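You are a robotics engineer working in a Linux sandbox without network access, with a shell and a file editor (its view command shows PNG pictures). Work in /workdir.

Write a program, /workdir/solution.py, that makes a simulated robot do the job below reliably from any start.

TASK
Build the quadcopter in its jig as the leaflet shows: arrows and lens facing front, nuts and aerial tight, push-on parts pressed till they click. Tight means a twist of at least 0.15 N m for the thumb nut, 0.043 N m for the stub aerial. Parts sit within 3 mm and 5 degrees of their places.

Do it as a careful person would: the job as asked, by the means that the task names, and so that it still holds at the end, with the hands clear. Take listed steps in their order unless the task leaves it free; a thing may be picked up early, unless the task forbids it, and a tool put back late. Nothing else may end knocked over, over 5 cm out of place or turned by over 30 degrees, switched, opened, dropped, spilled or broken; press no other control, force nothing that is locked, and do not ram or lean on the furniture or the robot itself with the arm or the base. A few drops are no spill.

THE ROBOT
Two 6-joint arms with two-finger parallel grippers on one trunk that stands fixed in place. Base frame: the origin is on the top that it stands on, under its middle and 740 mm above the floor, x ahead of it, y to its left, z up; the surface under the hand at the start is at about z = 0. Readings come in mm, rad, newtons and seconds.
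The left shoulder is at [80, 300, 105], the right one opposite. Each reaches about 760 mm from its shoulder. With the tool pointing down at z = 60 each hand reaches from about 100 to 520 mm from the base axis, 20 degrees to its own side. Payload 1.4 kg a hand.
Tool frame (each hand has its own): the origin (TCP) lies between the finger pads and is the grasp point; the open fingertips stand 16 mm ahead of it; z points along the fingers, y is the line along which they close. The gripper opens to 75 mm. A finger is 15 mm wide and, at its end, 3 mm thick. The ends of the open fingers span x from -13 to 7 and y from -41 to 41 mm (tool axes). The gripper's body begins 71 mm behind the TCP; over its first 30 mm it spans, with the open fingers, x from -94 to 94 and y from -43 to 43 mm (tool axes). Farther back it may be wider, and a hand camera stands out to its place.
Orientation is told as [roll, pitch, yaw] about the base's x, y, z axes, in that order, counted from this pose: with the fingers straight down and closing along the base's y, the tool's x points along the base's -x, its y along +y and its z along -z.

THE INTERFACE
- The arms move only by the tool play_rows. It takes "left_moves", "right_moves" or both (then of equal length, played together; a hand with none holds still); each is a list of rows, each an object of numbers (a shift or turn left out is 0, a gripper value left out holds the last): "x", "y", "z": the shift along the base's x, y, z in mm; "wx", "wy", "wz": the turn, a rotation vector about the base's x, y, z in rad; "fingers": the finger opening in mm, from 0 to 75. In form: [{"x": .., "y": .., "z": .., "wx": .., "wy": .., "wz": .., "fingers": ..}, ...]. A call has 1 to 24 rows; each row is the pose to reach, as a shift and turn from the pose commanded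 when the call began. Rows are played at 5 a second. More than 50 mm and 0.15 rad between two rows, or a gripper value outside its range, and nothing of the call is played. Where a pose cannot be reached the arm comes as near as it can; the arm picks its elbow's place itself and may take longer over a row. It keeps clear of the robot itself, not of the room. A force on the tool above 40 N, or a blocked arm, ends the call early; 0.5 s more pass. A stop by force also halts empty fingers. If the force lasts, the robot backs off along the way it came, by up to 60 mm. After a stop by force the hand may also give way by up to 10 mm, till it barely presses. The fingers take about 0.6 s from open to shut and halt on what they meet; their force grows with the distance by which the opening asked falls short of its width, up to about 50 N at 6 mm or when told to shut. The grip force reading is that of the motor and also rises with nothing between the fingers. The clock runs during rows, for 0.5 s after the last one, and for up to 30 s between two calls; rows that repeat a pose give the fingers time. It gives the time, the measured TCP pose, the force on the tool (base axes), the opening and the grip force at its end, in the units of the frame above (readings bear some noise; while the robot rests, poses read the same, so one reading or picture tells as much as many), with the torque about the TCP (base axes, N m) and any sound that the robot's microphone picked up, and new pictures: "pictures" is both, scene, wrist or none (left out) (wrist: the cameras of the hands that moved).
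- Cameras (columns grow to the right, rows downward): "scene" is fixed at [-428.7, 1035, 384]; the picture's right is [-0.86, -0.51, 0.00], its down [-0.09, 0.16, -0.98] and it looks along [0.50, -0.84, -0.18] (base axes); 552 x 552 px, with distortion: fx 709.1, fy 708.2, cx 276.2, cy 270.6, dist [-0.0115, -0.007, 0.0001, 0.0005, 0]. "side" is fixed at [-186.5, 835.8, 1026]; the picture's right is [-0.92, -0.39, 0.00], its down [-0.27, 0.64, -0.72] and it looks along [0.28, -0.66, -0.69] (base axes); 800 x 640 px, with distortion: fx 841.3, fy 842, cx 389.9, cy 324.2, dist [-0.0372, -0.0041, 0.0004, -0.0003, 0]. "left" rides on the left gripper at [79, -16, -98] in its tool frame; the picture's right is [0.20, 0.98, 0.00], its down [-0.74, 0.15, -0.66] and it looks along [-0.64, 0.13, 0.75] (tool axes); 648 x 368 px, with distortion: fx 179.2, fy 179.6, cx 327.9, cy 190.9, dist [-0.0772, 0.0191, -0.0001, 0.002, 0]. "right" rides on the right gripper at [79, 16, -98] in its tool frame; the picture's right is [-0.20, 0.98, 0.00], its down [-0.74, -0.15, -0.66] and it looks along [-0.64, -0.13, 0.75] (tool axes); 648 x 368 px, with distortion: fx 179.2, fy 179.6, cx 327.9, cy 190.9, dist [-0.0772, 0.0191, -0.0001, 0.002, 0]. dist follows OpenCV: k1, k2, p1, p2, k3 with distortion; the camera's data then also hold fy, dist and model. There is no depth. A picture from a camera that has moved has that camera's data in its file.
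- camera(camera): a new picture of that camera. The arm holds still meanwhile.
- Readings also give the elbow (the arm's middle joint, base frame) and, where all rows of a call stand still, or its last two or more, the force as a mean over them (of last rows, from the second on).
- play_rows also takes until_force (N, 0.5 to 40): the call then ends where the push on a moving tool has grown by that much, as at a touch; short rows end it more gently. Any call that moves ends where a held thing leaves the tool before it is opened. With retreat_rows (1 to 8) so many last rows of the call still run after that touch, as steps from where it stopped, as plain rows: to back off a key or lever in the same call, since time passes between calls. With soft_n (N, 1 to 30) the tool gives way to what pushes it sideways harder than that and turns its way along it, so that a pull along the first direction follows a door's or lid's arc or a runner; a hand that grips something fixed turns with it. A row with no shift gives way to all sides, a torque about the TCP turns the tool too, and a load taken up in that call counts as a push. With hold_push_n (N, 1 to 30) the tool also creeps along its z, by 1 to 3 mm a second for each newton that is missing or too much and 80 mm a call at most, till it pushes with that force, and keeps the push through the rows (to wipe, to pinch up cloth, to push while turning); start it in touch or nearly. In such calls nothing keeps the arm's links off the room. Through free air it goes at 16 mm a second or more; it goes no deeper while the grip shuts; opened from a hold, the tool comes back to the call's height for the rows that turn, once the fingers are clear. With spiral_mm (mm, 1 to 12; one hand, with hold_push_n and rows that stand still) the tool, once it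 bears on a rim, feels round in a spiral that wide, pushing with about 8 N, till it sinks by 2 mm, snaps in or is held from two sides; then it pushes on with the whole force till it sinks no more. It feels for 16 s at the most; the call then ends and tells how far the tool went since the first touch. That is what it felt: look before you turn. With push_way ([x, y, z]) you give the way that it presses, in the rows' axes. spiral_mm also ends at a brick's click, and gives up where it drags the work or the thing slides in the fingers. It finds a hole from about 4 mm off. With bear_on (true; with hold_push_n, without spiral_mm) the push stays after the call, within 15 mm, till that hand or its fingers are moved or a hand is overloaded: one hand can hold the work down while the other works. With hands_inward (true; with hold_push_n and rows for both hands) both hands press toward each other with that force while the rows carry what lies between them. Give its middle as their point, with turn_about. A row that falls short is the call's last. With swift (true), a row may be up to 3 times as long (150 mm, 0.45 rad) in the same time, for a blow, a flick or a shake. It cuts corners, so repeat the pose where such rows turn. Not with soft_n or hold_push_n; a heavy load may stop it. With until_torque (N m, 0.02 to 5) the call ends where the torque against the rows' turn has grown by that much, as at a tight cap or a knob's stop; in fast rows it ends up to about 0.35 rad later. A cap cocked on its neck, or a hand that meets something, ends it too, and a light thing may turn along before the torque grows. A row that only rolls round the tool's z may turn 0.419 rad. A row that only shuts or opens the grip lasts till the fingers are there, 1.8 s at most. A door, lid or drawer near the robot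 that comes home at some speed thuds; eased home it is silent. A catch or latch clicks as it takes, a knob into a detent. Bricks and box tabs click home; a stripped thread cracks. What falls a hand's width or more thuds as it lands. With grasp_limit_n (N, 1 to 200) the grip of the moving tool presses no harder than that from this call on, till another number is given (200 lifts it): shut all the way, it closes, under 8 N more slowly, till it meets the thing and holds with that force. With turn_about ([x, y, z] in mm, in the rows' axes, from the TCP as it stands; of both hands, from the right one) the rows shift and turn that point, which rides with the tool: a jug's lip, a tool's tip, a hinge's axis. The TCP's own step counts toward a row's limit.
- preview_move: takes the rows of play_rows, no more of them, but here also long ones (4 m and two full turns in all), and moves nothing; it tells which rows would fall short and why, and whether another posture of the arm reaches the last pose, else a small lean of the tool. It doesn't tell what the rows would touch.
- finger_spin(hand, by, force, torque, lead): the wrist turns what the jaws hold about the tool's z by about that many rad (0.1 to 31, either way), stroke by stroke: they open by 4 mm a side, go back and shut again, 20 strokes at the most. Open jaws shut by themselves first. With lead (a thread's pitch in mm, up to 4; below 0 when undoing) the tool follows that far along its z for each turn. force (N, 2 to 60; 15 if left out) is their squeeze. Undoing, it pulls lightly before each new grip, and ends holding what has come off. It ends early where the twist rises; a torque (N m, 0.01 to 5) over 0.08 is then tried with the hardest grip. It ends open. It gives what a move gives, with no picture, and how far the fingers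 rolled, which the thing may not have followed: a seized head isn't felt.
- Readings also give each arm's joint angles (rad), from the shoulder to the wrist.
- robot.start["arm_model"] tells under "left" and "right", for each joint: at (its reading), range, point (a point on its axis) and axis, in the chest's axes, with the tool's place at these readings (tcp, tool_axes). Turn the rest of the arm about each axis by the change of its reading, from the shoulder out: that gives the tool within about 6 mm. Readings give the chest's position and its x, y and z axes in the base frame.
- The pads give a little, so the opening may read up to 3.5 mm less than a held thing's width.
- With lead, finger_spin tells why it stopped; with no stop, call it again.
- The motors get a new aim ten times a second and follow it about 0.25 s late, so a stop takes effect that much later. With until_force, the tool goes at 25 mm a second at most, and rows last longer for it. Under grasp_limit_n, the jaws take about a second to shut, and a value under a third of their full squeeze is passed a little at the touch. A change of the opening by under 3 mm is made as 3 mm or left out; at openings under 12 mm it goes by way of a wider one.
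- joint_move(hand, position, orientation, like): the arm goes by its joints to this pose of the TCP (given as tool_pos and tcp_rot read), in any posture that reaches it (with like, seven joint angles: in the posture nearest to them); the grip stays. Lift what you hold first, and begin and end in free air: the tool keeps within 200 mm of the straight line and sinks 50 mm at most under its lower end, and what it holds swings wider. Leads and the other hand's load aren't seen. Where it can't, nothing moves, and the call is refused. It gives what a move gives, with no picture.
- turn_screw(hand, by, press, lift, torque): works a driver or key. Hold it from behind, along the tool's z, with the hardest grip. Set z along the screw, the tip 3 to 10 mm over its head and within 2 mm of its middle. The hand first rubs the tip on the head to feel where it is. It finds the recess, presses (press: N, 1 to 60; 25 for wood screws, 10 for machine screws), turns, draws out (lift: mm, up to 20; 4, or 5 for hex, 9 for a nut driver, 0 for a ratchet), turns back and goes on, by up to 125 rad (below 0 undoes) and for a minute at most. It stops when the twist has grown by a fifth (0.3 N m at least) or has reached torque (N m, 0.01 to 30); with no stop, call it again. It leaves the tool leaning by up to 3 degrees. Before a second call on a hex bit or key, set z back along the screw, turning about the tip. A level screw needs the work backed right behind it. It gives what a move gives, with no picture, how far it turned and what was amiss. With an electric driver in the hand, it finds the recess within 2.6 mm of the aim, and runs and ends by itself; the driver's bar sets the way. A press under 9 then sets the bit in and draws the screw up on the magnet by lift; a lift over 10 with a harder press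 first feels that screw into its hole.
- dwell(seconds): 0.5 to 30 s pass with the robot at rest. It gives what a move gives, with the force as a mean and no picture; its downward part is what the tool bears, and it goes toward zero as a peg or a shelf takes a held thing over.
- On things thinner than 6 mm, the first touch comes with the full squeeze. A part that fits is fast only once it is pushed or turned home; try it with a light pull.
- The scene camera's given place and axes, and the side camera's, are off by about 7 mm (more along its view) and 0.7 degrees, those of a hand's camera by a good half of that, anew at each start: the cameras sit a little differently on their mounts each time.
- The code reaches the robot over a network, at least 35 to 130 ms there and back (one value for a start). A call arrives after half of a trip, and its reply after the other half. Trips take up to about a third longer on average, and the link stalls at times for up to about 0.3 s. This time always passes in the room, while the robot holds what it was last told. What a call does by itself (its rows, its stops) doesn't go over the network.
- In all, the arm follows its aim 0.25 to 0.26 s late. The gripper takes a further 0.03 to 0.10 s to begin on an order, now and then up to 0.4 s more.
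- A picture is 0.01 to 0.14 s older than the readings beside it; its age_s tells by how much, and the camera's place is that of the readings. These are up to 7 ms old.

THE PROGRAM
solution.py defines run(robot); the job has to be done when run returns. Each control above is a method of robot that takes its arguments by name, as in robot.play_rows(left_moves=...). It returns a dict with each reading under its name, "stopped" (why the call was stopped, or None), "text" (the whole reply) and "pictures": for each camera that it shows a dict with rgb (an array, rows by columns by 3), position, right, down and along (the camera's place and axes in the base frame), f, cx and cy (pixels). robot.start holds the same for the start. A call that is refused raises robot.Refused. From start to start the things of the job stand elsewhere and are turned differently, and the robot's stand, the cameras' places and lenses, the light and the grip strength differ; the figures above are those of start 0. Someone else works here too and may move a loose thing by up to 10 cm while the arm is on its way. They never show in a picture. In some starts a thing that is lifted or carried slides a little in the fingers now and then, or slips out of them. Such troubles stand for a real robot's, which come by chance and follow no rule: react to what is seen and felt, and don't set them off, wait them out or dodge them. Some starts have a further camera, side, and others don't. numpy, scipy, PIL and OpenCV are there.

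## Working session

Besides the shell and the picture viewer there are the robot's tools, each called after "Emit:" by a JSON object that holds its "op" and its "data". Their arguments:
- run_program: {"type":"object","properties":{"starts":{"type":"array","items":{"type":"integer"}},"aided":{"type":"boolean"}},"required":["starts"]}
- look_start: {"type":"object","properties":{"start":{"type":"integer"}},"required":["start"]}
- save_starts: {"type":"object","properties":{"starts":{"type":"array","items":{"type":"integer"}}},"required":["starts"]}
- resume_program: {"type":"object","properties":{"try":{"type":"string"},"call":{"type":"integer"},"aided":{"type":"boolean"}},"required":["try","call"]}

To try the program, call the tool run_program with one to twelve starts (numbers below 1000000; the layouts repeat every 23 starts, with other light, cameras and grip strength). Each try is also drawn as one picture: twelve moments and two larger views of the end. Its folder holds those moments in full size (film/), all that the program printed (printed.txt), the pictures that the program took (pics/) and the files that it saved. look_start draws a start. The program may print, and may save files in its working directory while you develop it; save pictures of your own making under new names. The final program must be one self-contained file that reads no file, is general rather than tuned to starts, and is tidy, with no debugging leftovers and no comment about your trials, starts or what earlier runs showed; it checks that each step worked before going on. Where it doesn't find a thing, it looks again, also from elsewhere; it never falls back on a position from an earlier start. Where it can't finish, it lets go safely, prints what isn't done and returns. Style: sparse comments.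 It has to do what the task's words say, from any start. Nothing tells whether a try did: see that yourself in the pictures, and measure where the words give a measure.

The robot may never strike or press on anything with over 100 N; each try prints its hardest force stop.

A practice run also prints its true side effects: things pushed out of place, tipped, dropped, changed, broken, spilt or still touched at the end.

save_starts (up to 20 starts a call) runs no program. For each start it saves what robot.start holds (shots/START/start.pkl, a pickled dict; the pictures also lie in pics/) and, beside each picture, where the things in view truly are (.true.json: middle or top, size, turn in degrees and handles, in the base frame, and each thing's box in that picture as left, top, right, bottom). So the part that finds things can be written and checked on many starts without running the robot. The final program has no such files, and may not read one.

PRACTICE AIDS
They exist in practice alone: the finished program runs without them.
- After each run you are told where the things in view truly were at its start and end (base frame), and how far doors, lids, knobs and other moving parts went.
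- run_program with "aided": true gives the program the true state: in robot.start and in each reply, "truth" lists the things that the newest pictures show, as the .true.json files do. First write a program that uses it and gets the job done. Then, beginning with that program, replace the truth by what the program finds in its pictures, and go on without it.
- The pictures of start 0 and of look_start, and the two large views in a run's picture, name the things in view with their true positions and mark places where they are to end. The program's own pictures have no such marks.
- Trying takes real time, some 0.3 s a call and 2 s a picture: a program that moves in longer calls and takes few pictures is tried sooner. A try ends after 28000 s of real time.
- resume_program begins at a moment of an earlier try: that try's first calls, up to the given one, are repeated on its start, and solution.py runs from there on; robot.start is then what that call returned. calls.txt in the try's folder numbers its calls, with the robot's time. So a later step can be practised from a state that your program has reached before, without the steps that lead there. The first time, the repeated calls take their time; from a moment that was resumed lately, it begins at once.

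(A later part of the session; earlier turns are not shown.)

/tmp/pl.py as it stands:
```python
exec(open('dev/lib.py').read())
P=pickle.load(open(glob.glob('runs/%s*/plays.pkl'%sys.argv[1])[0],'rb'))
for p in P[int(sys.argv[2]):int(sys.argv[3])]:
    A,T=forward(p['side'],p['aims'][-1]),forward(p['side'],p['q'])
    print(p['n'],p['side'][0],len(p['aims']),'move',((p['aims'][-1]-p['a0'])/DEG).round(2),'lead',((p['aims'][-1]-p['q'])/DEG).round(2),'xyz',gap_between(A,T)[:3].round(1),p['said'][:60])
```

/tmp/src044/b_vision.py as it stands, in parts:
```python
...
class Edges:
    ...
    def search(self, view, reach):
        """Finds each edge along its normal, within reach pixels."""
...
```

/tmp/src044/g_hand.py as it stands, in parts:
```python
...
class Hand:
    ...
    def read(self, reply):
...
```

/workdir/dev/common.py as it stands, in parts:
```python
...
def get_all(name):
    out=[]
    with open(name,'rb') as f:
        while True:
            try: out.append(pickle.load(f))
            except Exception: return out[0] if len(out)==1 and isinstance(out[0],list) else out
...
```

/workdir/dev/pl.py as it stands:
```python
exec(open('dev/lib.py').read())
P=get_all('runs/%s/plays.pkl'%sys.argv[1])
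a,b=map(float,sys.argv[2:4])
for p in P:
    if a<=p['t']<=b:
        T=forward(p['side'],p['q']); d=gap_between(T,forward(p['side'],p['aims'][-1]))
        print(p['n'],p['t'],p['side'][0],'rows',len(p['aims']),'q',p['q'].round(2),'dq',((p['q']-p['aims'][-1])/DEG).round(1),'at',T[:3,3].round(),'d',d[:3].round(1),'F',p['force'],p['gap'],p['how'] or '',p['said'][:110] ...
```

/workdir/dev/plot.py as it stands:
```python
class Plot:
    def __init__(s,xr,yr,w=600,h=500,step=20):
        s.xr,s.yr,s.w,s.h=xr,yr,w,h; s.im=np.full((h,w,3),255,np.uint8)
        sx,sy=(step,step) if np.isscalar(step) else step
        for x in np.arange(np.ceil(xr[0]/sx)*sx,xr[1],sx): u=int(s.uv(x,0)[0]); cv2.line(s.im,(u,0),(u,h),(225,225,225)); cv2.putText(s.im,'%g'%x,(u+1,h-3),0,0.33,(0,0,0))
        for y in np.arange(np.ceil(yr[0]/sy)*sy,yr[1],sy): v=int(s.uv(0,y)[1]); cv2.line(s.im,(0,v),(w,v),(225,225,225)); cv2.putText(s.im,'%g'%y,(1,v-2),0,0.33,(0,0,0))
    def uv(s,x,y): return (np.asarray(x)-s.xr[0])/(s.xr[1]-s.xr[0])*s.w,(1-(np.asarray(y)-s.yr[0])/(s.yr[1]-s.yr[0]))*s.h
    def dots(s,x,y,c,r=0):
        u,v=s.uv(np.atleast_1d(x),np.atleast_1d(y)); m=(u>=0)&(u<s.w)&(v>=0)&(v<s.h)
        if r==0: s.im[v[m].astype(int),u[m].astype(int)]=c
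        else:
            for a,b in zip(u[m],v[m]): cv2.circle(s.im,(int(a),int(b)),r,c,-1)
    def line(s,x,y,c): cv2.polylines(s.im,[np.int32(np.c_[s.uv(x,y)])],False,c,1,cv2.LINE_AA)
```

View /workdir/pics/a.png

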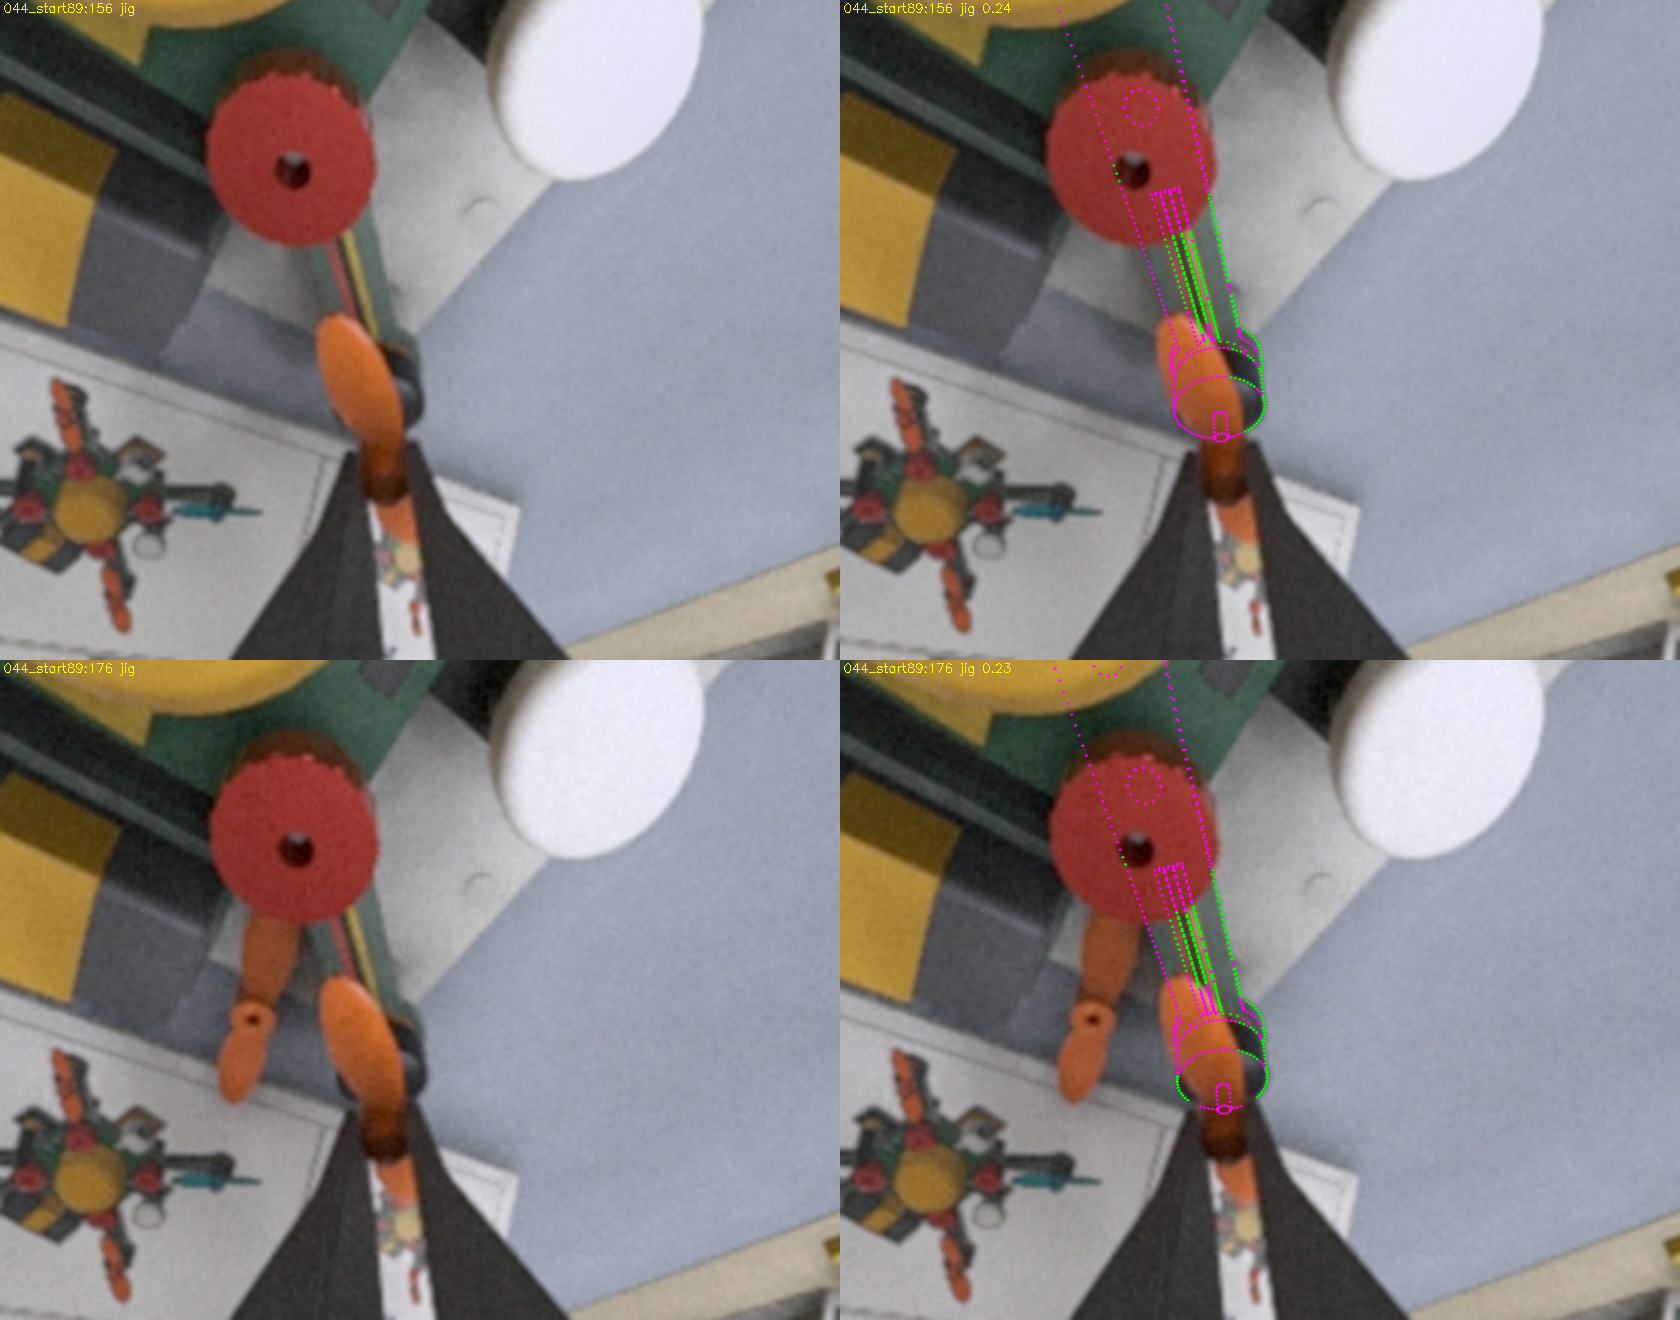

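```bash
cd /workdir && cat > /tmp/lat.py <<'E'
import glob,re,collections,numpy as np
np.set_printoptions(precision=1,suppress=True,linewidth=200)
D=collections.defaultdict(list); A=collections.defaultdict(list)
for f in sorted(glob.glob('runs/03[3-9]_*/log.txt')+glob.glob('runs/04*/log.txt')):
    L=open(f).read().split('\n== ')
    for b in L[1:]:
        name=b.split(' [')[0]; ls=b.split('\n')
        if ' last ' not in ls[0]: continue
        last=None; att=0; st=0
        for i,l in enumerate(ls):
            if l.startswith('lined up') : att+=1
            if l.startswith(' stirred'): st+=1
            if l.startswith('lowered'): last=np.array(re.search(r'\[(.*?)\]',l).group(1).split(),float)
            if l.startswith((' push',' stroke','fitted')) and last is not None:
                ok=any('snap' in x for x in ls[i:i+6]) or not l.startswith(' push')
                D[name].append((np.hypot(*last[:2]),last[2],ok,f.split('/')[1])); last=None
            if l.startswith('fitted'): break
        A[name].append((att,st))
for k,v in D.items():
    o=np.array([x[0] for x in v if x[2]]); print(k,len(v),'ok: pct',np.percentile(o,[50,90,99,100]),'bad:',[(round(x[0],1),x[1],x[3]) for x in v if not x[2] and x[0]>2.5],[(round(x[0],1),x[1],x[3]) for x in v if x[2] and x[0]>3])
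    print('    attempts',collections.Counter(a for a,s in A[k]),'stirs',collections.Counter(s for a,s in A[k]))
E
python /tmp/lat.py
```

```text
thumb nut 106 ok: pct [0.8 1.5 2.5 2.8] bad: [] []
    attempts Counter({1: 96, 0: 83, 2: 3, 4: 2, 3: 2, 6: 1, 8: 1, 7: 1}) stirs Counter({0: 165, 1: 14, 2: 8, 3: 1, 12: 1})
flight controller 32 ok: pct [0.6 1.2 1.9 2. ] bad: [] []
    attempts Counter({1: 21, 3: 2, 4: 2, 0: 1, 5: 1}) stirs Counter({0: 17, 1: 8, 2: 1, 8: 1})
dome cover 25 ok: pct [0.7 1.6 1.7 1.7] bad: [] []
    attempts Counter({1: 25, 14: 12, 0: 5}) stirs Counter({0: 39, 1: 2, 2: 1})
nose camera 26 ok: pct [0.6 1.3 1.7 1.7] bad: [] []
    attempts Counter({0: 22, 14: 4, 5: 1, 1: 1, 11: 1, 7: 1, 2: 1}) stirs Counter({0: 28, 2: 3})
positioning puck 26 ok: pct [0.7 1.1 1.4 1.4] bad: [] []
    attempts Counter({1: 26, 14: 4}) stirs Counter({0: 24, 1: 6})
stub aerial 25 ok: pct [0.6 1.5 2.1 2.1] bad: [] []
    attempts Counter({1: 24, 14: 1, 2: 1}) stirs Counter({0: 23, 1: 2, 2: 1})
orange propeller 52 ok: pct [0.6 1.3 2.9 3.1] bad: [(np.float64(6.0), np.float64(3.1), '044_start89'), (np.float64(5.1), np.float64(1.6), '044_start89')] [(np.float64(3.1), np.float64(2.3), '036_start70')]
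    attempts Counter({1: 46, 0: 5, 4: 2, 2: 2, 5: 1}) stirs Counter({0: 44, 1: 8, 2: 3, 8: 1})
teal propeller 55 ok: pct [0.5 1.2 2.  2. ] bad: [(np.float64(2.7), np.float64(0.1), '034_start28'), (np.float64(4.2), np.float64(3.3), '044_start82')] []
    attempts Counter({1: 46, 4: 3, 0: 1, 6: 1, 3: 1, 14: 1, 2: 1}) stirs Counter({0: 40, 2: 10, 1: 4})
motor arm 93 ok: pct [0.6 1.1 1.6 1.7] bad: [] []
    attempts Counter({1: 109, 0: 30, 2: 6, 3: 1, 14: 1}) stirs Counter({0: 128, 1: 12, 2: 6, 4: 1})
power board 22 ok: pct [0.9 1.4 1.7 1.8] bad: [] []
    attempts Counter({1: 26, 2: 2, 0: 1}) stirs Counter({0: 24, 1: 5})
battery 21 ok: pct [0.7 1.1 1.6 1.6] bad: [] []
    attempts Counter({0: 40, 2: 2, 1: 2, 14: 1}) stirs Counter({0: 44, 2: 1})
```

```bash
cd /workdir && cat > /tmp/lat2.py <<'E'
import glob,re,collections,numpy as np
np.set_printoptions(precision=1,suppress=True,linewidth=250)
for f in sorted(glob.glob('runs/03[3-9]_*/log.txt')+glob.glob('runs/04*/log.txt')):
    L=open(f).read().split('\n== ')
    for b in L[1:]:
        name=b.split(' [')[0]; ls=b.split('\n')
        if ' last ' not in ls[0] or not ('propeller' in name or 'flight' in name): continue
        out=[]
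        for i,l in enumerate(ls):
            m=re.search(r'\[(.*?)\]',l)
            if l.startswith('goal'): g=m.group(1)
            if l.startswith(('lined up','lowered')): out.append(('| ' if l[1]=='i' else '')+'(%s)'%','.join(m.group(1).split()[:3]))
            if 'snap' in l: out.append('SNAP')
            if l.startswith('fitted'): break
        if len(out)>3 and len(out)<40: print(f.split('/')[1],name[:6],ls[0].split(']')[1].split('cost')[0],ls[0].split('tilt')[1].split(' t ')[0],g,'\n     ',' '.join(out))
E
python /tmp/lat2.py
```

```text
034_start24 flight  left last   0/0 367.   69.2  48.5 
      | (-1.4,1.1,6.3) (-1.1,0.7,4.5) | (0.2,-0.2,8.7) (-0.5,0.4,4.8) | (1.2,-0.8,8.8) (0.5,0.2,0.9) SNAP
034_start28 teal p  right last   0/0  453.  -156.9   50.8 
      | (-0.3,0.1,9.3) (0.4,0.4,4.) | (0.7,-0.1,11.8) (0.3,-0.,4.9) | (0.5,0.7,9.) (1.8,0.7,4.5) | (0.3,-1.2,9.7) (1.5,-0.7,4.3) | (-0.7,1.1,9.2) (-0.7,0.9,5.) | (0.6,-0.3,9.) (2.7,-0.1,0.1)
034_start30 orange  left last   0/0 458.5 105.2  50.8 
      | (-0.5,1.,6.3) (-0.9,-0.1,3.9) | (0.2,0.,9.6) (-0.1,0.2,4.1) | (1.36,1.69,8.15) (-0.3,1.3,4.4) | (-0.6,-0.8,9.3) (-0.8,-1.7,-1.4) SNAP
034_start30 teal p  right last   9/9 464.3 -54.8  50.8 
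      | (-0.2,0.,9.2) (-1.,-0.3,4.5) | (0.1,-0.2,11.9) (-0.3,-1.9,4.2) | (0.28,0.89,9.31) (0.5,0.1,0.1) SNAP
034_start30 orange  right last   0/0 302.6 -59.2  50.8 
      | (-0.2,-1.1,9.4) (-0.1,-1.4,6.1) | (0.1,-0.6,10.2) (-0.5,-0.8,6.1) | (0.7,1.2,9.7) (1.1,1.5,5.9) | (-1.1,-1.8,9.3) (-0.8,-1.9,6.1) | (-0.4,1.1,9.) (-0.1,0.6,0.8) SNAP
034_start33 teal p  right last   9/9 303.    3.4  50.8 
      | (0.1,0.,10.1) (0.1,0.7,6.) | (-0.4,-0.8,8.1) (-0.3,-0.2,6.) | (-0.2,-0.6,8.2) (-0.7,1.3,6.3) | (-0.3,-0.9,9.2) (-0.5,0.1,6.) | (-0.7,1.1,9.4) (-0.1,1.7,5.9) | (1.,-0.7,8.2) (0.6,-0.3,6.1) | (-0.9,0.1,8.9) (-1.,0.5,6.5) | (1.7,0.1,10.8) (1.5,-0.,6.) | (-0.8,1.9,9.) (-1.6,1.3,3.9) | (1.8,-1.,10.) (2.,-0.4,5.7) | (-2.1,0.3,9.6) (-2.,-0.4,3.8) | (2.6,-0.3,9.1) (2.5,0.1,6.2) | (-1.1,-1.7,9.8) (-1.7,-1.2,3.7) | (1.,2.,10.2) (1.3,2.3,6.)
034_start33 teal p  right last   0/0 303.    3.4  50.8 
      | (-0.2,0.4,9.8) (-0.4,0.2,5.7) | (0.7,0.2,9.9) (-0.,-0.7,6.3) | (0.9,0.8,8.7) (0.5,0.9,5.9) | (-1.3,-0.8,9.8) (-0.8,-1.3,3.4)
034_start36 flight  right last   0/0 376.1 -75.   48.5 
      | (-0.1,-0.1,8.1) (0.2,-0.1,4.3) | (-0.2,-0.3,8.1) (-0.1,0.,4.2) | (0.1,1.2,7.9) (-0.1,0.9,0.2) SNAP
034_start36 orange  right last   18/18 453.6   6.6  50.8 
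      | (-1.2,-1.,6.1) (-0.9,-0.9,5.2) | (-0.3,-0.2,8.7) (0.5,0.5,-0.1) SNAP
034_start36 teal p  right last   0/0 295.8   3.   50.8 
      | (0.2,-0.8,9.7) (-0.4,0.8,4.7) | (-0.3,-0.2,9.8) (0.1,0.3,4.7) | (0.9,1.3,10.2) (-0.5,2.6,4.7) | (-0.6,-1.2,9.7) (-0.1,-2.,2.5)
036_start69 flight  right last   18/18 377.3 -78.6  48.5 
      | (0.03,0.93,8.38) (-1.1,0.1,5.7) (0.8,-0.4,2.) SNAP
036_start69 orange  right last   0/0  299.2 -160.3   50.8 
      | (0.4,-0.2,9.4) (-0.6,-1.1,4.3) (0.8,-0.2,-0.7) SNAP
036_start70 flight  left last   0/0 366.6  70.5  48.5 
      | (0.2,0.7,8.8) (0.2,-0.3,3.6) (0.3,-0.4,1.4) SNAP
036_start72 flight  right last   0/0 323.9  21.9  48.5 
      | (1.2,0.9,8.6) (0.1,-0.6,3.7) (0.9,0.1,0.4) SNAP
036_start72 orange  right last   0/0 242.8 -55.5  50.8 
      | (-0.,0.2,9.4) (-0.,-0.2,3.6) (2.6,0.,-1.) SNAP
036_start73 flight  left last   9/9 386.   12.9  48.5 
      | (-1.1,2.1,6.7) (-0.6,1.3,5.1) (2.2,-1.7,5.9) (-0.6,-0.8,1.9) SNAP
036_start73 teal p  right last   0/0 460.9 -69.9  50.8 
      | (1.4,-0.3,11.) (0.8,0.7,5.5) (3.5,2.3,5.7) (0.8,-1.2,5.2) | (0.4,0.7,10.9) (-0.2,-0.5,0.5) SNAP
036_start74 flight  right last   0/0 370.3 -77.4  48.5 
      | (0.4,-0.1,8.2) (0.2,0.,2.4) | (0.3,-0.4,7.7) (0.5,0.2,2.6) | (0.2,-0.3,8.) (0.4,-0.4,2.5) | (1.5,0.3,8.5) (0.4,-0.3,-0.8) SNAP
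036_start74 teal p  right last   9/9  453.6 -154.    50.8 
      | (0.3,-0.,8.3) (1.1,0.4,4.) (3.3,1.3,4.3) (0.4,-1.,-1.1) SNAP
036_start74 teal p  right last   0/0 292.8   3.8  50.8 
      | (0.1,0.1,9.7) (0.,-0.,4.3) (2.1,1.5,4.7) (0.3,-2.,-1.) SNAP
036_start75 flight  right last   9/9 395.5  21.   48.5 
      | (-0.6,-1.2,6.9) (-0.7,0.4,5.5) (0.5,0.6,2.) SNAP
036_start75 orange  right last   0/0 315.9 -59.5  50.8 
      | (-0.4,0.4,9.6) (-0.1,-0.5,4.5) (1.6,-0.1,-0.4) SNAP
036_start79 flight  right last   0/0 383.8 -75.7  48.5 
      | (-2.1,-1.3,7.1) (-1.2,-0.9,4.5) (0.24,0.09,1.23) SNAP
036_start79 orange  right last   18/18 463.8   4.6  50.8 
      | (-0.2,0.4,11.) (-0.1,0.3,4.9) (2.6,2.2,4.9) (0.3,0.3,-0.8) SNAP
036_start79 orange  right last   0/0  304.8 -155.4   50.8 
      | (0.1,-1.9,8.7) (-0.9,-1.4,5.9) (0.5,-0.7,0.4) SNAP
036_start79 teal p  right last   9/9 306.9   6.7  50.8 
      | (-1.,-0.7,8.2) (-1.6,-0.3,5.7) (1.9,-0.6,1.) SNAP
044_start101 orange  right last   0/0 299.9  -8.2  50.8 
      | (0.2,0.1,10.2) (-0.6,-0.5,4.3) (1.1,-0.8,-0.2) SNAP
044_start81 teal p  right last   9/9 452.5 -57.6  50.8 
      | (0.3,-1.1,10.2) (-0.3,-0.8,4.7) (1.5,1.8,4.3) (0.1,-1.2,-0.8) SNAP
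044_start81 orange  right last   0/0 293.6 -60.   50.8 
      | (-0.3,-0.1,9.2) (-0.6,-0.3,4.1) (0.6,-0.3,-1.) SNAP
044_start82 flight  right last   0/0 376.  -75.8  48.5 
      | (-1.2,0.3,7.5) (-0.3,0.1,4.6) (0.4,0.9,1.3) SNAP
044_start82 teal p  right last   9/9  459.6 -151.9   50.8 
      | (0.3,-0.4,8.1) (0.9,0.5,6.3) (4.5,0.6,6.3) (0.1,-0.8,0.1) SNAP
044_start82 teal p  right last   0/0 297.    3.8  50.9 
      | (1.1,0.3,8.4) (0.7,-0.2,3.5) (1.6,1.2,3.) | (-0.1,0.6,10.1) (0.1,0.9,3.2) | (0.5,0.4,8.5) (-0.6,-0.6,3.4) (3.5,2.4,3.3) | (1.2,-0.2,9.9) (0.,-1.2,-2.3) SNAP
044_start83 teal p  right last   9/9 305.2 102.4  50.8 
      | (2.1,0.2,9.9) (1.1,0.8,5.7) (1.1,3.5,5.2) (-1.,0.5,-0.6) SNAP
044_start84 flight  right last   9/9 374.3  22.3  48.5 
      | (-0.,0.4,8.3) (-0.2,-0.5,4.4) (2.,-0.3,1.1) SNAP
044_start84 teal p  right last   9/9 454.  -56.1  50.8 
      | (0.8,-0.2,10.1) (0.5,1.,4.1) (5.5,0.2,4.2) (-0.7,-0.1,-0.8) SNAP
044_start85 teal p  left last   0/0 294.6 154.   50.9 
      | (-0.4,-0.2,9.2) (0.1,0.4,5.6) (0.82,0.29,5.65) (-0.7,-1.8,0.5) SNAP
044_start86 teal p  right last   18/18 301.7  -4.3  50.9 
      | (0.6,-0.7,8.7) (-0.5,0.3,4.4) (3.3,2.9,4.7) (-1.,1.1,1.2) SNAP
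044_start87 orange  right last   18/18 456.6   4.4  50.8 
      | (0.1,0.4,7.1) (-0.1,1.3,6.) (2.6,3.3,6.5) (0.1,-0.9,5.7) | (0.1,-0.2,7.8) (-0.2,-0.3,1.3) SNAP
044_start87 teal p  right last   0/0  458.6 -156.2   50.8 
      | (0.4,-1.5,9.) (-0.4,-0.3,4.6) (0.,1.,-0.3) SNAP
044_start87 teal p  right last   0/0 297.3   0.8  50.8 
      | (-0.6,-1.5,8.7) (-0.4,-0.9,5.3) (0.9,0.1,0.3) SNAP
044_start88 flight  left last   0/0 341.1  24.1  48.5 
      | (-0.2,0.2,7.6) (-0.3,-0.1,5.2) (0.5,-0.,1.7) SNAP
044_start89 orange  right last   18/18 459.4   3.9  50.8 
      | (0.5,0.4,7.7) (1.6,1.2,8.2) (3.,2.8,8.) (5.5,2.5,3.1) | (-0.7,-0.3,8.1) (1.,0.9,7.3) (3.6,3.1,7.4) (0.4,0.5,7.2) | (0.7,0.3,8.9) (1.8,1.1,7.3) (3.5,2.4,8.1) (5.,3.6,3.8) | (2.6,-0.3,8.6) (1.1,-0.1,7.1) (3.2,3.,7.) (4.8,1.7,1.6)
044_start90 flight  left last   9/9 392.3  21.2  48.5 
      | (0.3,-0.1,7.6) (0.4,0.,5.5) (3.7,-2.,5.5) (3.3,-2.8,5.9) | (-0.5,-0.2,7.8) (1.,0.4,5.3) (3.5,-1.9,5.5) (2.8,-3.9,5.9) | (1.,-0.2,11.2) (0.6,0.5,5.6) (3.6,-1.9,5.7) (2.5,-4.4,5.8) | (1.2,0.4,7.8) (0.4,-0.2,5.6) (3.,-1.8,5.5) (3.8,-4.1,4.1) | (-1.8,-0.3,7.8) (1.4,-0.7,1.6) SNAP
044_start90 orange  left last   0/0 473.  100.9  50.8 
      | (0.3,0.8,8.8) (-0.7,0.6,5.7) (0.9,-0.3,0.3) SNAP
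044_start90 orange  right last   0/0 312.7 -58.2  50.8 
      | (-0.3,-0.,9.1) (-0.4,-0.2,3.6) (0.8,0.1,-1.1) SNAP
044_start90 teal p  left last   0/0 312.3 100.1  50.8 
      | (-0.3,0.5,9.2) (-0.5,0.,4.7) (0.5,0.,-0.6) SNAP
044_start91 flight  right last   0/0 365.5 -80.4  48.5 
      | (0.4,0.1,7.4) (0.2,0.1,2.6) | (0.4,0.1,8.4) (-0.4,-0.4,2.9) | (0.7,0.4,7.6) (0.5,1.1,2.7) | (2.8,0.9,8.8) (-0.,0.2,-1.1) SNAP
044_start91 orange  right last   18/18 445.6  -0.2  50.8 
      | (-0.5,0.1,8.4) (-1.4,0.3,5.1) (2.8,2.5,4.8) (-0.4,-0.2,-0.7) SNAP
```

```bash
cd /workdir && cat > /tmp/lat3.py <<'E'
import glob,re,collections,numpy as np
S=collections.defaultdict(list)
for f in sorted(glob.glob('runs/03[6-9]_*/log.txt')+glob.glob('runs/04*/log.txt')):
    L=open(f).read().split('\n== ')
    for b in L[1:]:
        name=b.split(' [')[0]; ls=b.split('\n')
        if ' last ' not in ls[0] or not any(l.startswith(' push') for l in ls): continue
        out=[]; n=0
        for i,l in enumerate(ls):
            m=re.search(r'\[(.*?)\]',l)
            if l.startswith('lowered'): low=m.group(1).split()[:3]
            if l.startswith(' push'):
                w=l.split()
                if not ls[i-1].startswith(' push'): out.append('| '+(','.join(low) if ls[i-1].startswith('lowered') else 'ABOVE')); n+=1
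                out.append('%s:%s'%(w[1],w[3])+('*' if 'snap' in l else ''))
                if 'snap' in l: S[name].append((int(w[1]),float(low[2]),float(w[3])))
            if l.startswith('fitted'): out.append('LOOK')
        if n>1 or not any('*' in o for o in out): print(f.split('/')[1],name[:6],' '.join(out))
for k,v in S.items():
    v=np.array(v); print(k,collections.Counter(v[:,0]),'low',np.percentile(v[:,1],[0,10,50,90,100]).round(1),'sunk',np.percentile(v[:,2],[0,10,50,90,100]).round(1))
E
python /tmp/lat3.py; grep -n -A32 '== nose' runs/044_start88/log.txt | cut -c1-200 | head -90
```

```text
036_start74 flight | 0.2,0.,2.4 8:-0.1 13:0.4 17:0.5 20:0.9 23:1.0 | 0.5,0.2,2.6 8:0.1 13:0.5 17:0.9 20:1.0 23:1.0 | 0.4,-0.4,2.5 8:0.1 13:0.5 17:0.6 20:1.0 23:2.0 | 0.4,-0.3,-0.8 8:0.3 13:0.6 17:1.8* LOOK
044_start82 teal p | 1.6,1.2,3. 8:-0.2 13:-0.0 17:0.1 20:0.0 23:1.5 | 0.1,0.9,3.2 8:0.1 13:0.2 17:0.2 20:0.4 23:1.1 | 3.5,2.4,3.3 8:-0.0 13:0.3 17:0.5 20:0.6 23:2.0 | 0.,-1.2,-2.3 8:0.4 13:0.6 17:1.8* LOOK LOOK LOOK LOOK LOOK LOOK LOOK LOOK LOOK LOOK LOOK LOOK LOOK LOOK LOOK LOOK LOOK LOOK LOOK LOOK
044_start88 nose c | -0.6,-0.6,-0.3 8:0.3 13:0.4 17:0.9 20:2.2 23:3.9 LOOK | ABOVE 9:-0.4 16:-0.3 21:-0.2 25:2.2 29:4.4 33:4.3 | ABOVE 9:-0.2 16:-0.2 21:-0.1 25:1.8 29:4.2 33:4.2 | ABOVE 9:-0.1 16:-0.5 21:-0.4 25:2.0 29:4.4 33:4.5
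044_start89 orange | 5.5,2.5,3.1 8:-0.4 13:-0.1 17:-0.2 20:0.3 23:2.2 | 4.8,1.7,1.6 8:-0.3 13:-0.2 17:-0.1 20:0.2 23:1.6 LOOK LOOK LOOK
044_start91 flight | 0.2,0.1,2.6 8:0.2 13:0.5 17:0.7 20:1.3 23:2.0 | -0.4,-0.4,2.9 8:0.5 13:1.0 17:1.5 20:1.9 23:2.1 | 0.5,1.1,2.7 8:0.5 13:0.6 17:1.2 20:1.6 23:2.4 | -0.,0.2,-1.1 8:1.1 13:1.5 17:2.7* LOOK
flight controller Counter({np.float64(17.0): 18, np.float64(20.0): 3}) low [-1.1  0.4  1.4  2.   2.4] sunk [0.2 0.7 1.8 3.1 4.5]
dome cover Counter({np.float64(20.0): 16, np.float64(17.0): 4, np.float64(23.0): 1}) low [-0.6 -0.5  0.4  1.2  1.9] sunk [-0.5  0.8  2.5  3.2  4.1]
nose camera Counter({np.float64(17.0): 19, np.float64(13.0): 1}) low [-1.   0.1  0.6  1.2  2.3] sunk [-0.4  0.1  1.   2.1  2.7]
positioning puck Counter({np.float64(17.0): 16, np.float64(20.0): 4, np.float64(13.0): 1}) low [-0.3  0.3  0.8  1.   1.4] sunk [-0.4  0.   1.4  2.9  4.3]
orange propeller Counter({np.float64(20.0): 30, np.float64(17.0): 11}) low [-2.3 -1.   0.1  1.2  2.7] sunk [-0.2  0.4  1.5  3.7  6.9]
teal propeller Counter({np.float64(20.0): 29, np.float64(17.0): 12, np.float64(23.0): 1}) low [-2.3 -1.   0.1  1.   2.9] sunk [-0.3  0.6  2.   4.1  5.8]
317:== nose camera [301. 456.] left last cost 3.0 pen 0.0 tilt 18/18 t 1633.0
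318-hover #111 sup 0.59 ext 122 match 0.55 shown 1.00 [ 1.  -0.3 -0.   0.   0.   0.6] gap 35.3 F [ 0.2 -0.5 -0.8]
319-closed #112 sup 0.59 ext 109 match 0.54 shown 0.98 [-0.   0.2 -0.   0.   0.   0. ] gap 21.0 F [-0.2 -0.7  0.2] [ 0.   0.3  0.8 -0.  -0.   0.2]
320-goal [279.1  23.5  30. ]
321-jig #113 sup 0.65 ext 3405 [-1.   1.1  0.2 -0.1 -0.2  0. ] [-0.1  0.2  0.   0.   0.  -0.3]
322-held #114 sup 0.78 ext 110 match 0.43 shown 0.98 [ 0.3 -0.  -0.1  0.   0.  -0. ] [1.   0.88] slid 0.0
323-jig #115 sup 0.66 ext 3366 [-1.5  1.   0.3 -0.1 -0.2 -0. ] [-0.1  0.2  0.   0.   0.  -0.3]
324-held #116 sup 0.80 ext 108 match 0.43 shown 0.98 [ 0.2 -0.  -0.1  0.   0.   0. ] [1.02 0.91] slid 0.0
325- lean [ 0.1  0.6  0.5 -0.   0.  -0. ] gap 21.0 F [-0.1  0.3  1.9]
326- lean [ 1.2 -2.9  1.8 -0.5 -0.2 -0.2] gap 21.0 F [ 0.3 -1.9  0.6]
327- lean [-0.3 -1.4  2.6 -0.3 -0.3 -0.2] gap 21.0 F [-0.7  1.4  0.4]
328-lowered [-0.6 -0.6 -0.3 -0.3  0.  -0.2] gap 21.0 F [-2.9  0.3  2. ] stops so far: 1, the hardest at 40 N TRUE [[269.0, 21.0, 43.0], -90.0, 0]
329- push 8 sunk 0.3 [-0.9  0.8 -1.7  0.3  0.5  0.1] gap 21.0 F [-0.9 -1.   7.5] stops so far: 1, the hardest at 40 N TRUE [[269.0, 21.0, 43.0], -91.0, 0]
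330- push 13 sunk 0.4 [-1.6  1.6 -2.7  0.6  0.7 -0. ] gap 21.0 F [ 0.2 -2.  12.6] stops so far: 1, the hardest at 40 N TRUE [[269.0, 21.0, 43.0], -91.0, 0]
331- push 17 sunk 0.9 [-2.5  2.1 -3.9  0.3  0.7 -0.3] gap 21.0 F [ 0.9 -0.7 15.7] stops so far: 1, the hardest at 40 N TRUE [[268.0, 21.0, 42.0], -91.0, 1]
332- push 20 sunk 2.2 [-3.4  2.9 -5.7  0.5  1.  -0.3] gap 21.0 F [ 0.6  0.3 19.1] stops so far: 1, the hardest at 40 N TRUE [[268.0, 21.0, 42.0], -91.0, 1]
333- push 23 sunk 3.9 [-3.9  4.2 -7.9  1.1  1.3 -0.3] gap 21.0 F [-0.4 -1.3 21.9] stops so far: 1, the hardest at 40 N TRUE [[268.0, 21.0, 42.0], -91.0, 0]
334-fitted #117 sup 0.77 ext 93 match 0.34 shown 0.99 [ 0.2  0.  -0.3 -0.1 -0.   0.2]
335-jig #118 sup 0.63 ext 3658 [-0.6  0.6  0.6 -0.  -0.1 -0.1] [-0.1  0.4  0.   0.   0.  -0.4]
336- push 9 sunk -0.4 [-1.1 -0.1 -0.9 -0.1  0.3  0.1] gap 0.0 F [0.2 0.  9. ] stops so far: 1, the hardest at 40 N TRUE [[268.0, 21.0, 42.0], -91.0, 0]
337- push 16 sunk -0.3 [-1.9  0.7 -2.   0.1  0.4  0.1] gap 0.0 F [-0.1 -0.2 15.9] stops so far: 1, the hardest at 40 N TRUE [[268.0, 21.0, 42.0], -91.0, 0]
338- push 21 sunk -0.2 [-2.4  1.2 -2.9  0.2  0.6  0. ] gap 0.0 F [ 0.  -0.1 20.3] stops so far: 1, the hardest at 40 N TRUE [[268.0, 21.0, 42.0], -91.0, 0]
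339- push 25 sunk 2.2 [-3.6  2.5 -5.8  0.7  0.9 -0.1] gap 0.0 F [-0.8 -0.1 22.8] stops so far: 1, the hardest at 40 N TRUE [[268.0, 21.0, 42.0], -91.0, 0]
340- push 29 sunk 4.4 [-4.2  3.  -8.6  0.9  1.1 -0.1] gap 0.0 F [-0.5  0.2 27.6] stops so far: 1, the hardest at 40 N TRUE [[268.0, 21.0, 42.0], -91.0, 0]
341- push 33 sunk 4.3 [-4.2  3.3 -9.1  0.6  0.9 -0.1] gap 0.0 F [-0.3 -1.6 32.6] stops so far: 1, the hardest at 40 N TRUE [[268.0, 21.0, 42.0], -91.0, 0]
342-jig #119 sup 0.63 ext 3723 [-0.2  0.9  0.4 -0.1 -0.1 -0. ] [-0.   0.3  0.   0.   0.  -0.4]
343- push 9 sunk -0.2 [-0.6  0.4 -1.1  0.1  0.4  0.1] gap 0.0 F [ 0.  -0.4  9.5] stops so far: 1, the hardest at 40 N TRUE [[269.0, 21.0, 42.0], -91.0, 0]
344- push 16 sunk -0.2 [-1.5  0.5 -2.1  0.   0.5  0.1] gap 0.0 F [ 0.1 -0.4 17.3] stops so far: 1, the hardest at 40 N TRUE [[269.0, 21.0, 42.0], -91.0, 0]
345- push 21 sunk -0.1 [-2.3  1.2 -3.   0.3  0.5  0.1] gap 0.0 F [-0.1 -0.5 21.4] stops so far: 1, the hardest at 40 N TRUE [[269.0, 21.0, 42.0], -91.0, 0]
346- push 25 sunk 1.8 [-3.7  1.9 -5.4  0.6  0.8 -0.2] gap 0.0 F [-0.1 -0.4 24. ] stops so far: 1, the hardest at 40 N TRUE [[269.0, 21.0, 42.0], -91.0, 0]
347- push 29 sunk 4.2 [-4.   2.8 -8.4  1.1  1.1 -0.2] gap 0.0 F [-0.1 -0.8 28.1] stops so far: 1, the hardest at 40 N TRUE [[269.0, 21.0, 42.0], -91.0, 0]
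348- push 33 sunk 4.2 [-3.8  2.9 -9.   1.1  1.1 -0.1] gap 0.0 F [-0.1 -1.6 33. ] stops so far: 1, the hardest at 40 N TRUE [[269.0, 21.0, 42.0], -91.0, 0]
349-jig #120 sup 0.63 ext 3699 [-0.4  0.7  0.5 -0.1 -0.1 -0. ] [ 0.   0.3  0.   0.   0.  -0.4]
```

```bash
cd /workdir && head -5 runs/044_start88/calls.txt; cat > /tmp/h88.py <<'E'
exec(open('dev/lib.py').read())
P=get_all('runs/044_start88/plays.pkl')
last=''
for p in P:
    s=p['said']
    if 'heard' in s or (p['stopped'] and 'twist' not in str(p['stopped']) and 'torque' not in str(p['stopped'])): print(p['n'],round(p['t'],1),p['side'],p['stopped'],s[:200],p['force'])
E
python /tmp/h88.py; cat runs/044_start88/printed.txt | tail -20; grep -n '^== \|^## ' runs/044_start88/log.txt | cut -c1-120
```

```text
1 2.2 s play_rows
2 4.3 s play_rows
3 8.0 s play_rows
4 8.8 s play_rows
5 16.6 s play_rows
68 166.1 right stopped in row 4 (right hand): the force on the tool passed its limit at 40 N (the readings are from after the stop); the commanded pose is now the measured one stops so far: 1, the hardest at 40 N | stopped in row 4 (right hand): the force on the tool passed its limit at 40 N (the readings are from after the stop); the commanded pose is now the measured one [-3.9 -2.4 -2.2]
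789 1531.1 left None heard: snap | stops so far: 1, the hardest at 40 N [ 1.  -0.6 17.2]
824 1583.0 left None heard: snap | stops so far: 1, the hardest at 40 N [ 1.2 -1.1 19.7]
889 1679.5 left None heard: snap | stops so far: 1, the hardest at 40 N [-0.9  0.5 -0.3]
992 1835.5 left None heard: snap | stops so far: 1, the hardest at 40 N [ 0.  -0.1 16.3]
1069 1995.5 right None heard: snap | stops so far: 1, the hardest at 40 N [-1.9 -0.9 16.6]
1102 2043.2 right None heard: snap | stops so far: 1, the hardest at 40 N [-1.2  0.7 20.2]
1130 2083.2 right None heard: snap | stops so far: 1, the hardest at 40 N [-0.3 -0.6 18.5]
1167 2136.5 right None heard: snap | stops so far: 1, the hardest at 40 N [-1.3 -1.2 19.9]
3:## step 0 call 73 t 178 cpu 44 rss 267
4:== motor arm [258. 177.] left last cost 1.8 pen 0.0 tilt 0/0 t 177.6
16:## step 1 call 100 t 245 cpu 46 rss 267
17:== motor arm [426. 240.] left last cost 2.3 pen 0.0 tilt 9/9 t 245.4
37:## step 2 call 142 t 303 cpu 49 rss 267
38:== motor arm [161. 263.] left last cost 0.3 pen 0.0 tilt 0/0 t 302.7
50:## step 3 call 168 t 338 cpu 50 rss 267
51:== motor arm [134. 449.] left via cost 5.6 pen 0.2 tilt 12/12 t 337.8
58:== motor arm [265. 192.] left last cost 0.3 pen 0.0 tilt 0/0 t 375.3
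70:## step 4 call 214 t 406 cpu 55 rss 267
71:== power board [146. 133.] left last cost 0.4 pen 0.0 tilt 0/0 t 405.9
83:## step 5 call 243 t 440 cpu 56 rss 267
84:== thumb nut [299. 390.] left last cost 2.6 pen 0.0 tilt 0/0 t 439.7
171:## step 6 call 554 t 968 cpu 70 rss 267
172:== thumb nut [261. 311.] left last cost 3.1 pen 0.0 tilt 9/9 t 967.8
198:## step 7 call 600 t 1110 cpu 72 rss 267
199:== thumb nut [213. 424.] left last cost 2.6 pen 0.0 tilt 0/0 t 1109.8
229:## step 8 call 666 t 1276 cpu 74 rss 267
230:== thumb nut [222. 362.] left last cost 2.4 pen 0.0 tilt 0/0 t 1276.4
260:## step 9 call 732 t 1435 cpu 78 rss 267
261:== flight controller [ 505. -456.] right via cost 11.3 pen 1.1 tilt 42/42 t 1434.8
268:== flight controller [181.  87.] left last cost 0.4 pen 0.0 tilt 0/0 t 1485.5
284:## step 10 call 793 t 1536 cpu 84 rss 267
285:== dome cover [ 193. -159.] left last cost 0.8 pen 0.0 tilt 0/0 t 1536.3
301:## step 11 call 828 t 1589 cpu 86 rss 267
302:== battery [367. 338.] left last cost 0.8 pen 0.0 tilt 9/9 t 1588.6
316:## step 12 call 858 t 1633 cpu 89 rss 267
317:== nose camera [301. 456.] left last cost 3.0 pen 0.0 tilt 18/18 t 1633.0
356:## step 13 call 940 t 1748 cpu 92 rss 267
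357:== positioning puck [ 392. -303.] right via cost 8.4 pen 0.0 tilt 38/42 t 1747.5
363:== positioning puck [194. -95.] left last cost 0.4 pen 0.0 tilt 0/0 t 1795.1
378:## step 14 call 996 t 1841 cpu 102 rss 267
379:== stub aerial [453. 427.] left last cost 3.1 pen 0.0 tilt 9/9 t 1840.9
399:## step 15 call 1041 t 1953 cpu 105 rss 267
400:== orange propeller [ 341. -179.] right last cost 4.6 pen 0.0 tilt 27/27 t 1952.7
414:## step 16 call 1073 t 2002 cpu 107 rss 267
415:== teal propeller [ 206. -365.] right last cost 0.8 pen 0.0 tilt 0/0 t 2002.0
430:## step 17 call 1106 t 2049 cpu 110 rss 267
431:== orange propeller [ 416. -374.] right last cost 0.4 pen 0.0 tilt 0/0 t 2048.8
446:## step 18 call 1134 t 2088 cpu 113 rss 267
447:== teal propeller [ 599. -309.] right last cost 4.7 pen 0.0 tilt 27/27 t 2088.4
462:## step 19 call 1171 t 2142 cpu 115 rss 267
```

```bash
cd /workdir && python dev/pl.py 044_start88 150 180 | cut -c1-220; python dev/pl.py 044_start88 1672 1684 | cut -c1-200; head -3 runs/044_start88/log.txt | cut -c1-400; ls runs/044_start88/film; ls runs/044_start88/pics | head -50 | tr '\n' ' '
```

```text
59 151.2 r rows 10 q [-0.43 -0.51  2.18  1.41  1.59  0.37] dq [ 0.5 -0.  -0.2 -0.  -0.   0.5] at [ 170. -337.  129.] d [1.4 0.9 1. ] F [1.2 0.4 0.3] 75.0  
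60 152.0 r rows 1 q [-0.43 -0.51  2.18  1.41  1.59  0.36] dq [ 0.2  0.1 -0.2 -0.1 -0.2  0.1] at [ 170. -337.  129.] d [1.5 0.5 0.7] F [ 0.5 -0.4  0.1] 75.0  
62 158.3 r rows 25 q [ 0.18  0.54  1.25  1.39  1.88 -1.65] dq [-0.1 -0.5  0.3 -0.1 -0.2  0.1] at [ 473. -317.  117.] d [-0.9 -0.6  1.4] F [0.7 0.1 0.6] 75.0  
63 159.0 r rows 1 q [ 0.18  0.54  1.25  1.39  1.88 -1.65] dq [-0.1 -0.4  0.3 -0.  -0.2  0.1] at [ 473. -317.  117.] d [-1.3 -0.8  1. ] F [0.1 0.2 0.6] 75.0  
64 160.8 r rows 5 q [ 0.14  0.6   1.19  1.19  1.85 -1.76] dq [ 0.4 -0.7  0.5  1.2  0.5  0.2] at [ 533. -324.  112.] d [-6.3  1.   2.9] F [-3.5 -0.1  0.4] 74.8  
65 161.5 r rows 1 q [ 0.14  0.6   1.19  1.19  1.85 -1.76] dq [ 0.3 -0.5  0.3  0.9  0.4  0.3] at [ 533. -324.  112.] d [-4.5  0.7  2.2] F [-2.   1.5  1.1] 75.0  
66 163.9 r rows 8 q [ 0.47  0.57  1.3   0.9   1.87 -1.73] dq [-0.9  0.6 -1.1  0.9  1.6  0.4] at [ 546. -154.  107.] d [  4.4 -11.1   2.7] F [ 2.3 -0.4  1.9] 75.0  
67 164.6 r rows 1 q [ 0.47  0.57  1.31  0.9   1.87 -1.73] dq [-0.6  0.4 -0.6  0.4  1.2  0.1] at [ 546. -155.  107.] d [ 2.9 -7.5  0.8] F [ 1.4 -1.2  1.6] 75.0  
68 166.1 r rows 6 q [ 0.48  0.69  1.06  1.07  1.88 -1.72] dq [ -0.2 -14.6  21.6  -5.2   2.6   1.4] at [ 560. -144.  121.] d [-41.3 -31.7  19. ] F [-3.9 -2.4 -2.2] 75.0  stops so far: 1, the hardest at 40 N | stopped in r
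69 167.3 r rows 3 q [ 0.48  0.69  1.05  1.07  1.88 -1.72] dq [-0.1  0.2 -0.5  0.1 -0.  -0. ] at [ 562. -144.  122.] d [ 1.4 -0.2  1. ] F [-0.5 -0.2 -0.8] 75.0  stops so far: 1, the hardest at 40 N
71 175.5 r rows 35 q [0.08 0.88 0.73 1.15 1.26 1.8 ] dq [ 0.4 -0.1  0.8 -0.6  0.9  0.1] at [ 611. -165.  121.] d [-0.3  1.4 -3.8] F [-0.5 -0.3 -0.3] 75.0  stops so far: 1, the hardest at 40 N
72 176.9 r rows 4 q [0.07 0.86 0.84 1.07 1.25 1.79] dq [ 0.2  0.4 -0.6  0.4  0.3  0.1] at [ 612. -166.  107.] d [ 0.2  1.4 -1. ] F [0.6 0.9 1.2] 75.0  stops so far: 1, the hardest at 40 N
73 177.6 r rows 1 q [0.07 0.86 0.84 1.06 1.25 1.79] dq [ 0.2  0.3 -0.4  0.3  0.2  0.1] at [ 612. -166.  107.] d [-0.2  1.6 -1.4] F [ 0.7 -0.2  0.9] 75.0  stops so far: 1, the hardest at 40 N
885 1672.0 l rows 5 q [-1.17  0.14  2.07  0.81  1.34  1.99] dq [ 0.1 -4.1 -3.2 -4.9 -7.2  0.4] at [262.  21.  48.] d [ 35.7 -33.3  45.3] F [ 0.9 -0.7 15.7] 21.0  stops so far: 1, the hardest at 40 N
886 1673.4 l rows 4 q [-1.17  0.14  2.07  0.81  1.34  1.99] dq [ 0.1 -4.8 -3.7 -5.8 -8.4  0.4] at [262.  22.  46.] d [ 42.1 -39.5  51. ] F [ 0.6  0.3 19.1] 21.0  stops so far: 1, the hardest at 40 N
887 1674.7 l rows 4 q [-1.17  0.15  2.07  0.82  1.34  1.99] dq [-0.  -5.2 -4.6 -6.  -9.8  0.4] at [261.  23.  44.] d [ 48.5 -45.9  56.5] F [-0.4 -1.3 21.9] 21.0  stops so far: 1, the hardest at 40 N
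888 1678.1 l rows 14 q [-1.17  0.14  2.06  0.81  1.32  1.99] dq [ 0.  -0.4  0.1 -0.2 -0.4  0.2] at [265.  19.  51.] d [ 1.4 -0.3  2.3] F [-0.8 -0.1 -0.1] 21.0  stops so far: 1, the hardest at 40 N
889 1679.5 l rows 3 q [-1.17  0.13  2.06  0.81  1.32  1.99] dq [ 0.  -0.4  0.  -0.2 -0.4  0.2] at [265.  19.  51.] d [ 1.5 -0.6  2.6] F [-0.9  0.5 -0.3] 31.1  heard: snap | stops so far: 1, the hardes
890 1680.6 l rows 3 q [-1.17  0.1   2.01  0.88  1.32  1.99] dq [-0.1  0.1  0.6 -0.8 -0.5  0.1] at [265.  19.  72.] d [ 0.7  0.1 -2.1] F [-0.5 -0.5 -0.2] 31.1  stops so far: 1, the hardest at 40 N
891 1681.4 l rows 1 q [-1.17  0.1   2.01  0.89  1.33  1.99] dq [-0.1  0.1  0.5 -0.6 -0.4  0.1] at [265.  19.  73.] d [ 0.4  0.3 -1.7] F [ 0.3 -0.5 -1.2] 31.1  stops so far: 1, the hardest at 40 N
892 1683.1 l rows 4 q [-1.17  0.09  1.94  0.97  1.32  1.99] dq [-0.1  0.4  0.2 -0.2 -0.5  0.1] at [265.  19.  92.] d [ 0.6  0.3 -2.5] F [-0.2  0.3  0.3] 31.1  stops so far: 1, the hardest at 40 N
held up stops so far: 1, the hardest at 40 N | stopped in row 4 (right hand): the force on the tool passed its limit at 40 N (the readings are from after the stop); the commanded pose is now the measured one [ 0.48  0.69  1.06  1.07  1.88 -1.72] [ 0.48  0.94  0.68  1.16  1.84 -1.74] gap 75.0 F [-3.9 -2.4 -2.2]
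missing []
## step 0 call 73 t 178 cpu 44 rss 267
00_0s.png
01_55s.png
02_103s.png
03_173s.png
04_307s.png
05_478s.png
06_780s.png
07_967s.png
08_1197s.png
09_1479s.png
10_1818s.png
11_2181s.png
000_left.json 000_left.png 000_right.json 000_right.png 000_scene.json 000_scene.png 000_side.json 000_side.png 005_left.json 005_left.png 009_left.json 009_left.png 012_left.json 012_left.png 016_left.json 016_left.png 019_left.json 019_left.png 022_left.json 022_left.png 024_left.json 024_left.png 029_left.json 029_left.png 032_right.json 032_right.png 036_right.json 036_right.png 039_right.json 039_right.png 044_right.json 044_right.png 047_right.json 047_right.png 050_right.json 050_right.png 053_right.json 053_right.png 056_right.json 056_right.png 059_left.json 059_left.png 063_left.json 063_left.png 068_left.json 068_left.png 070_left.json 070_left.png 073_left.json 073_left.png 
```

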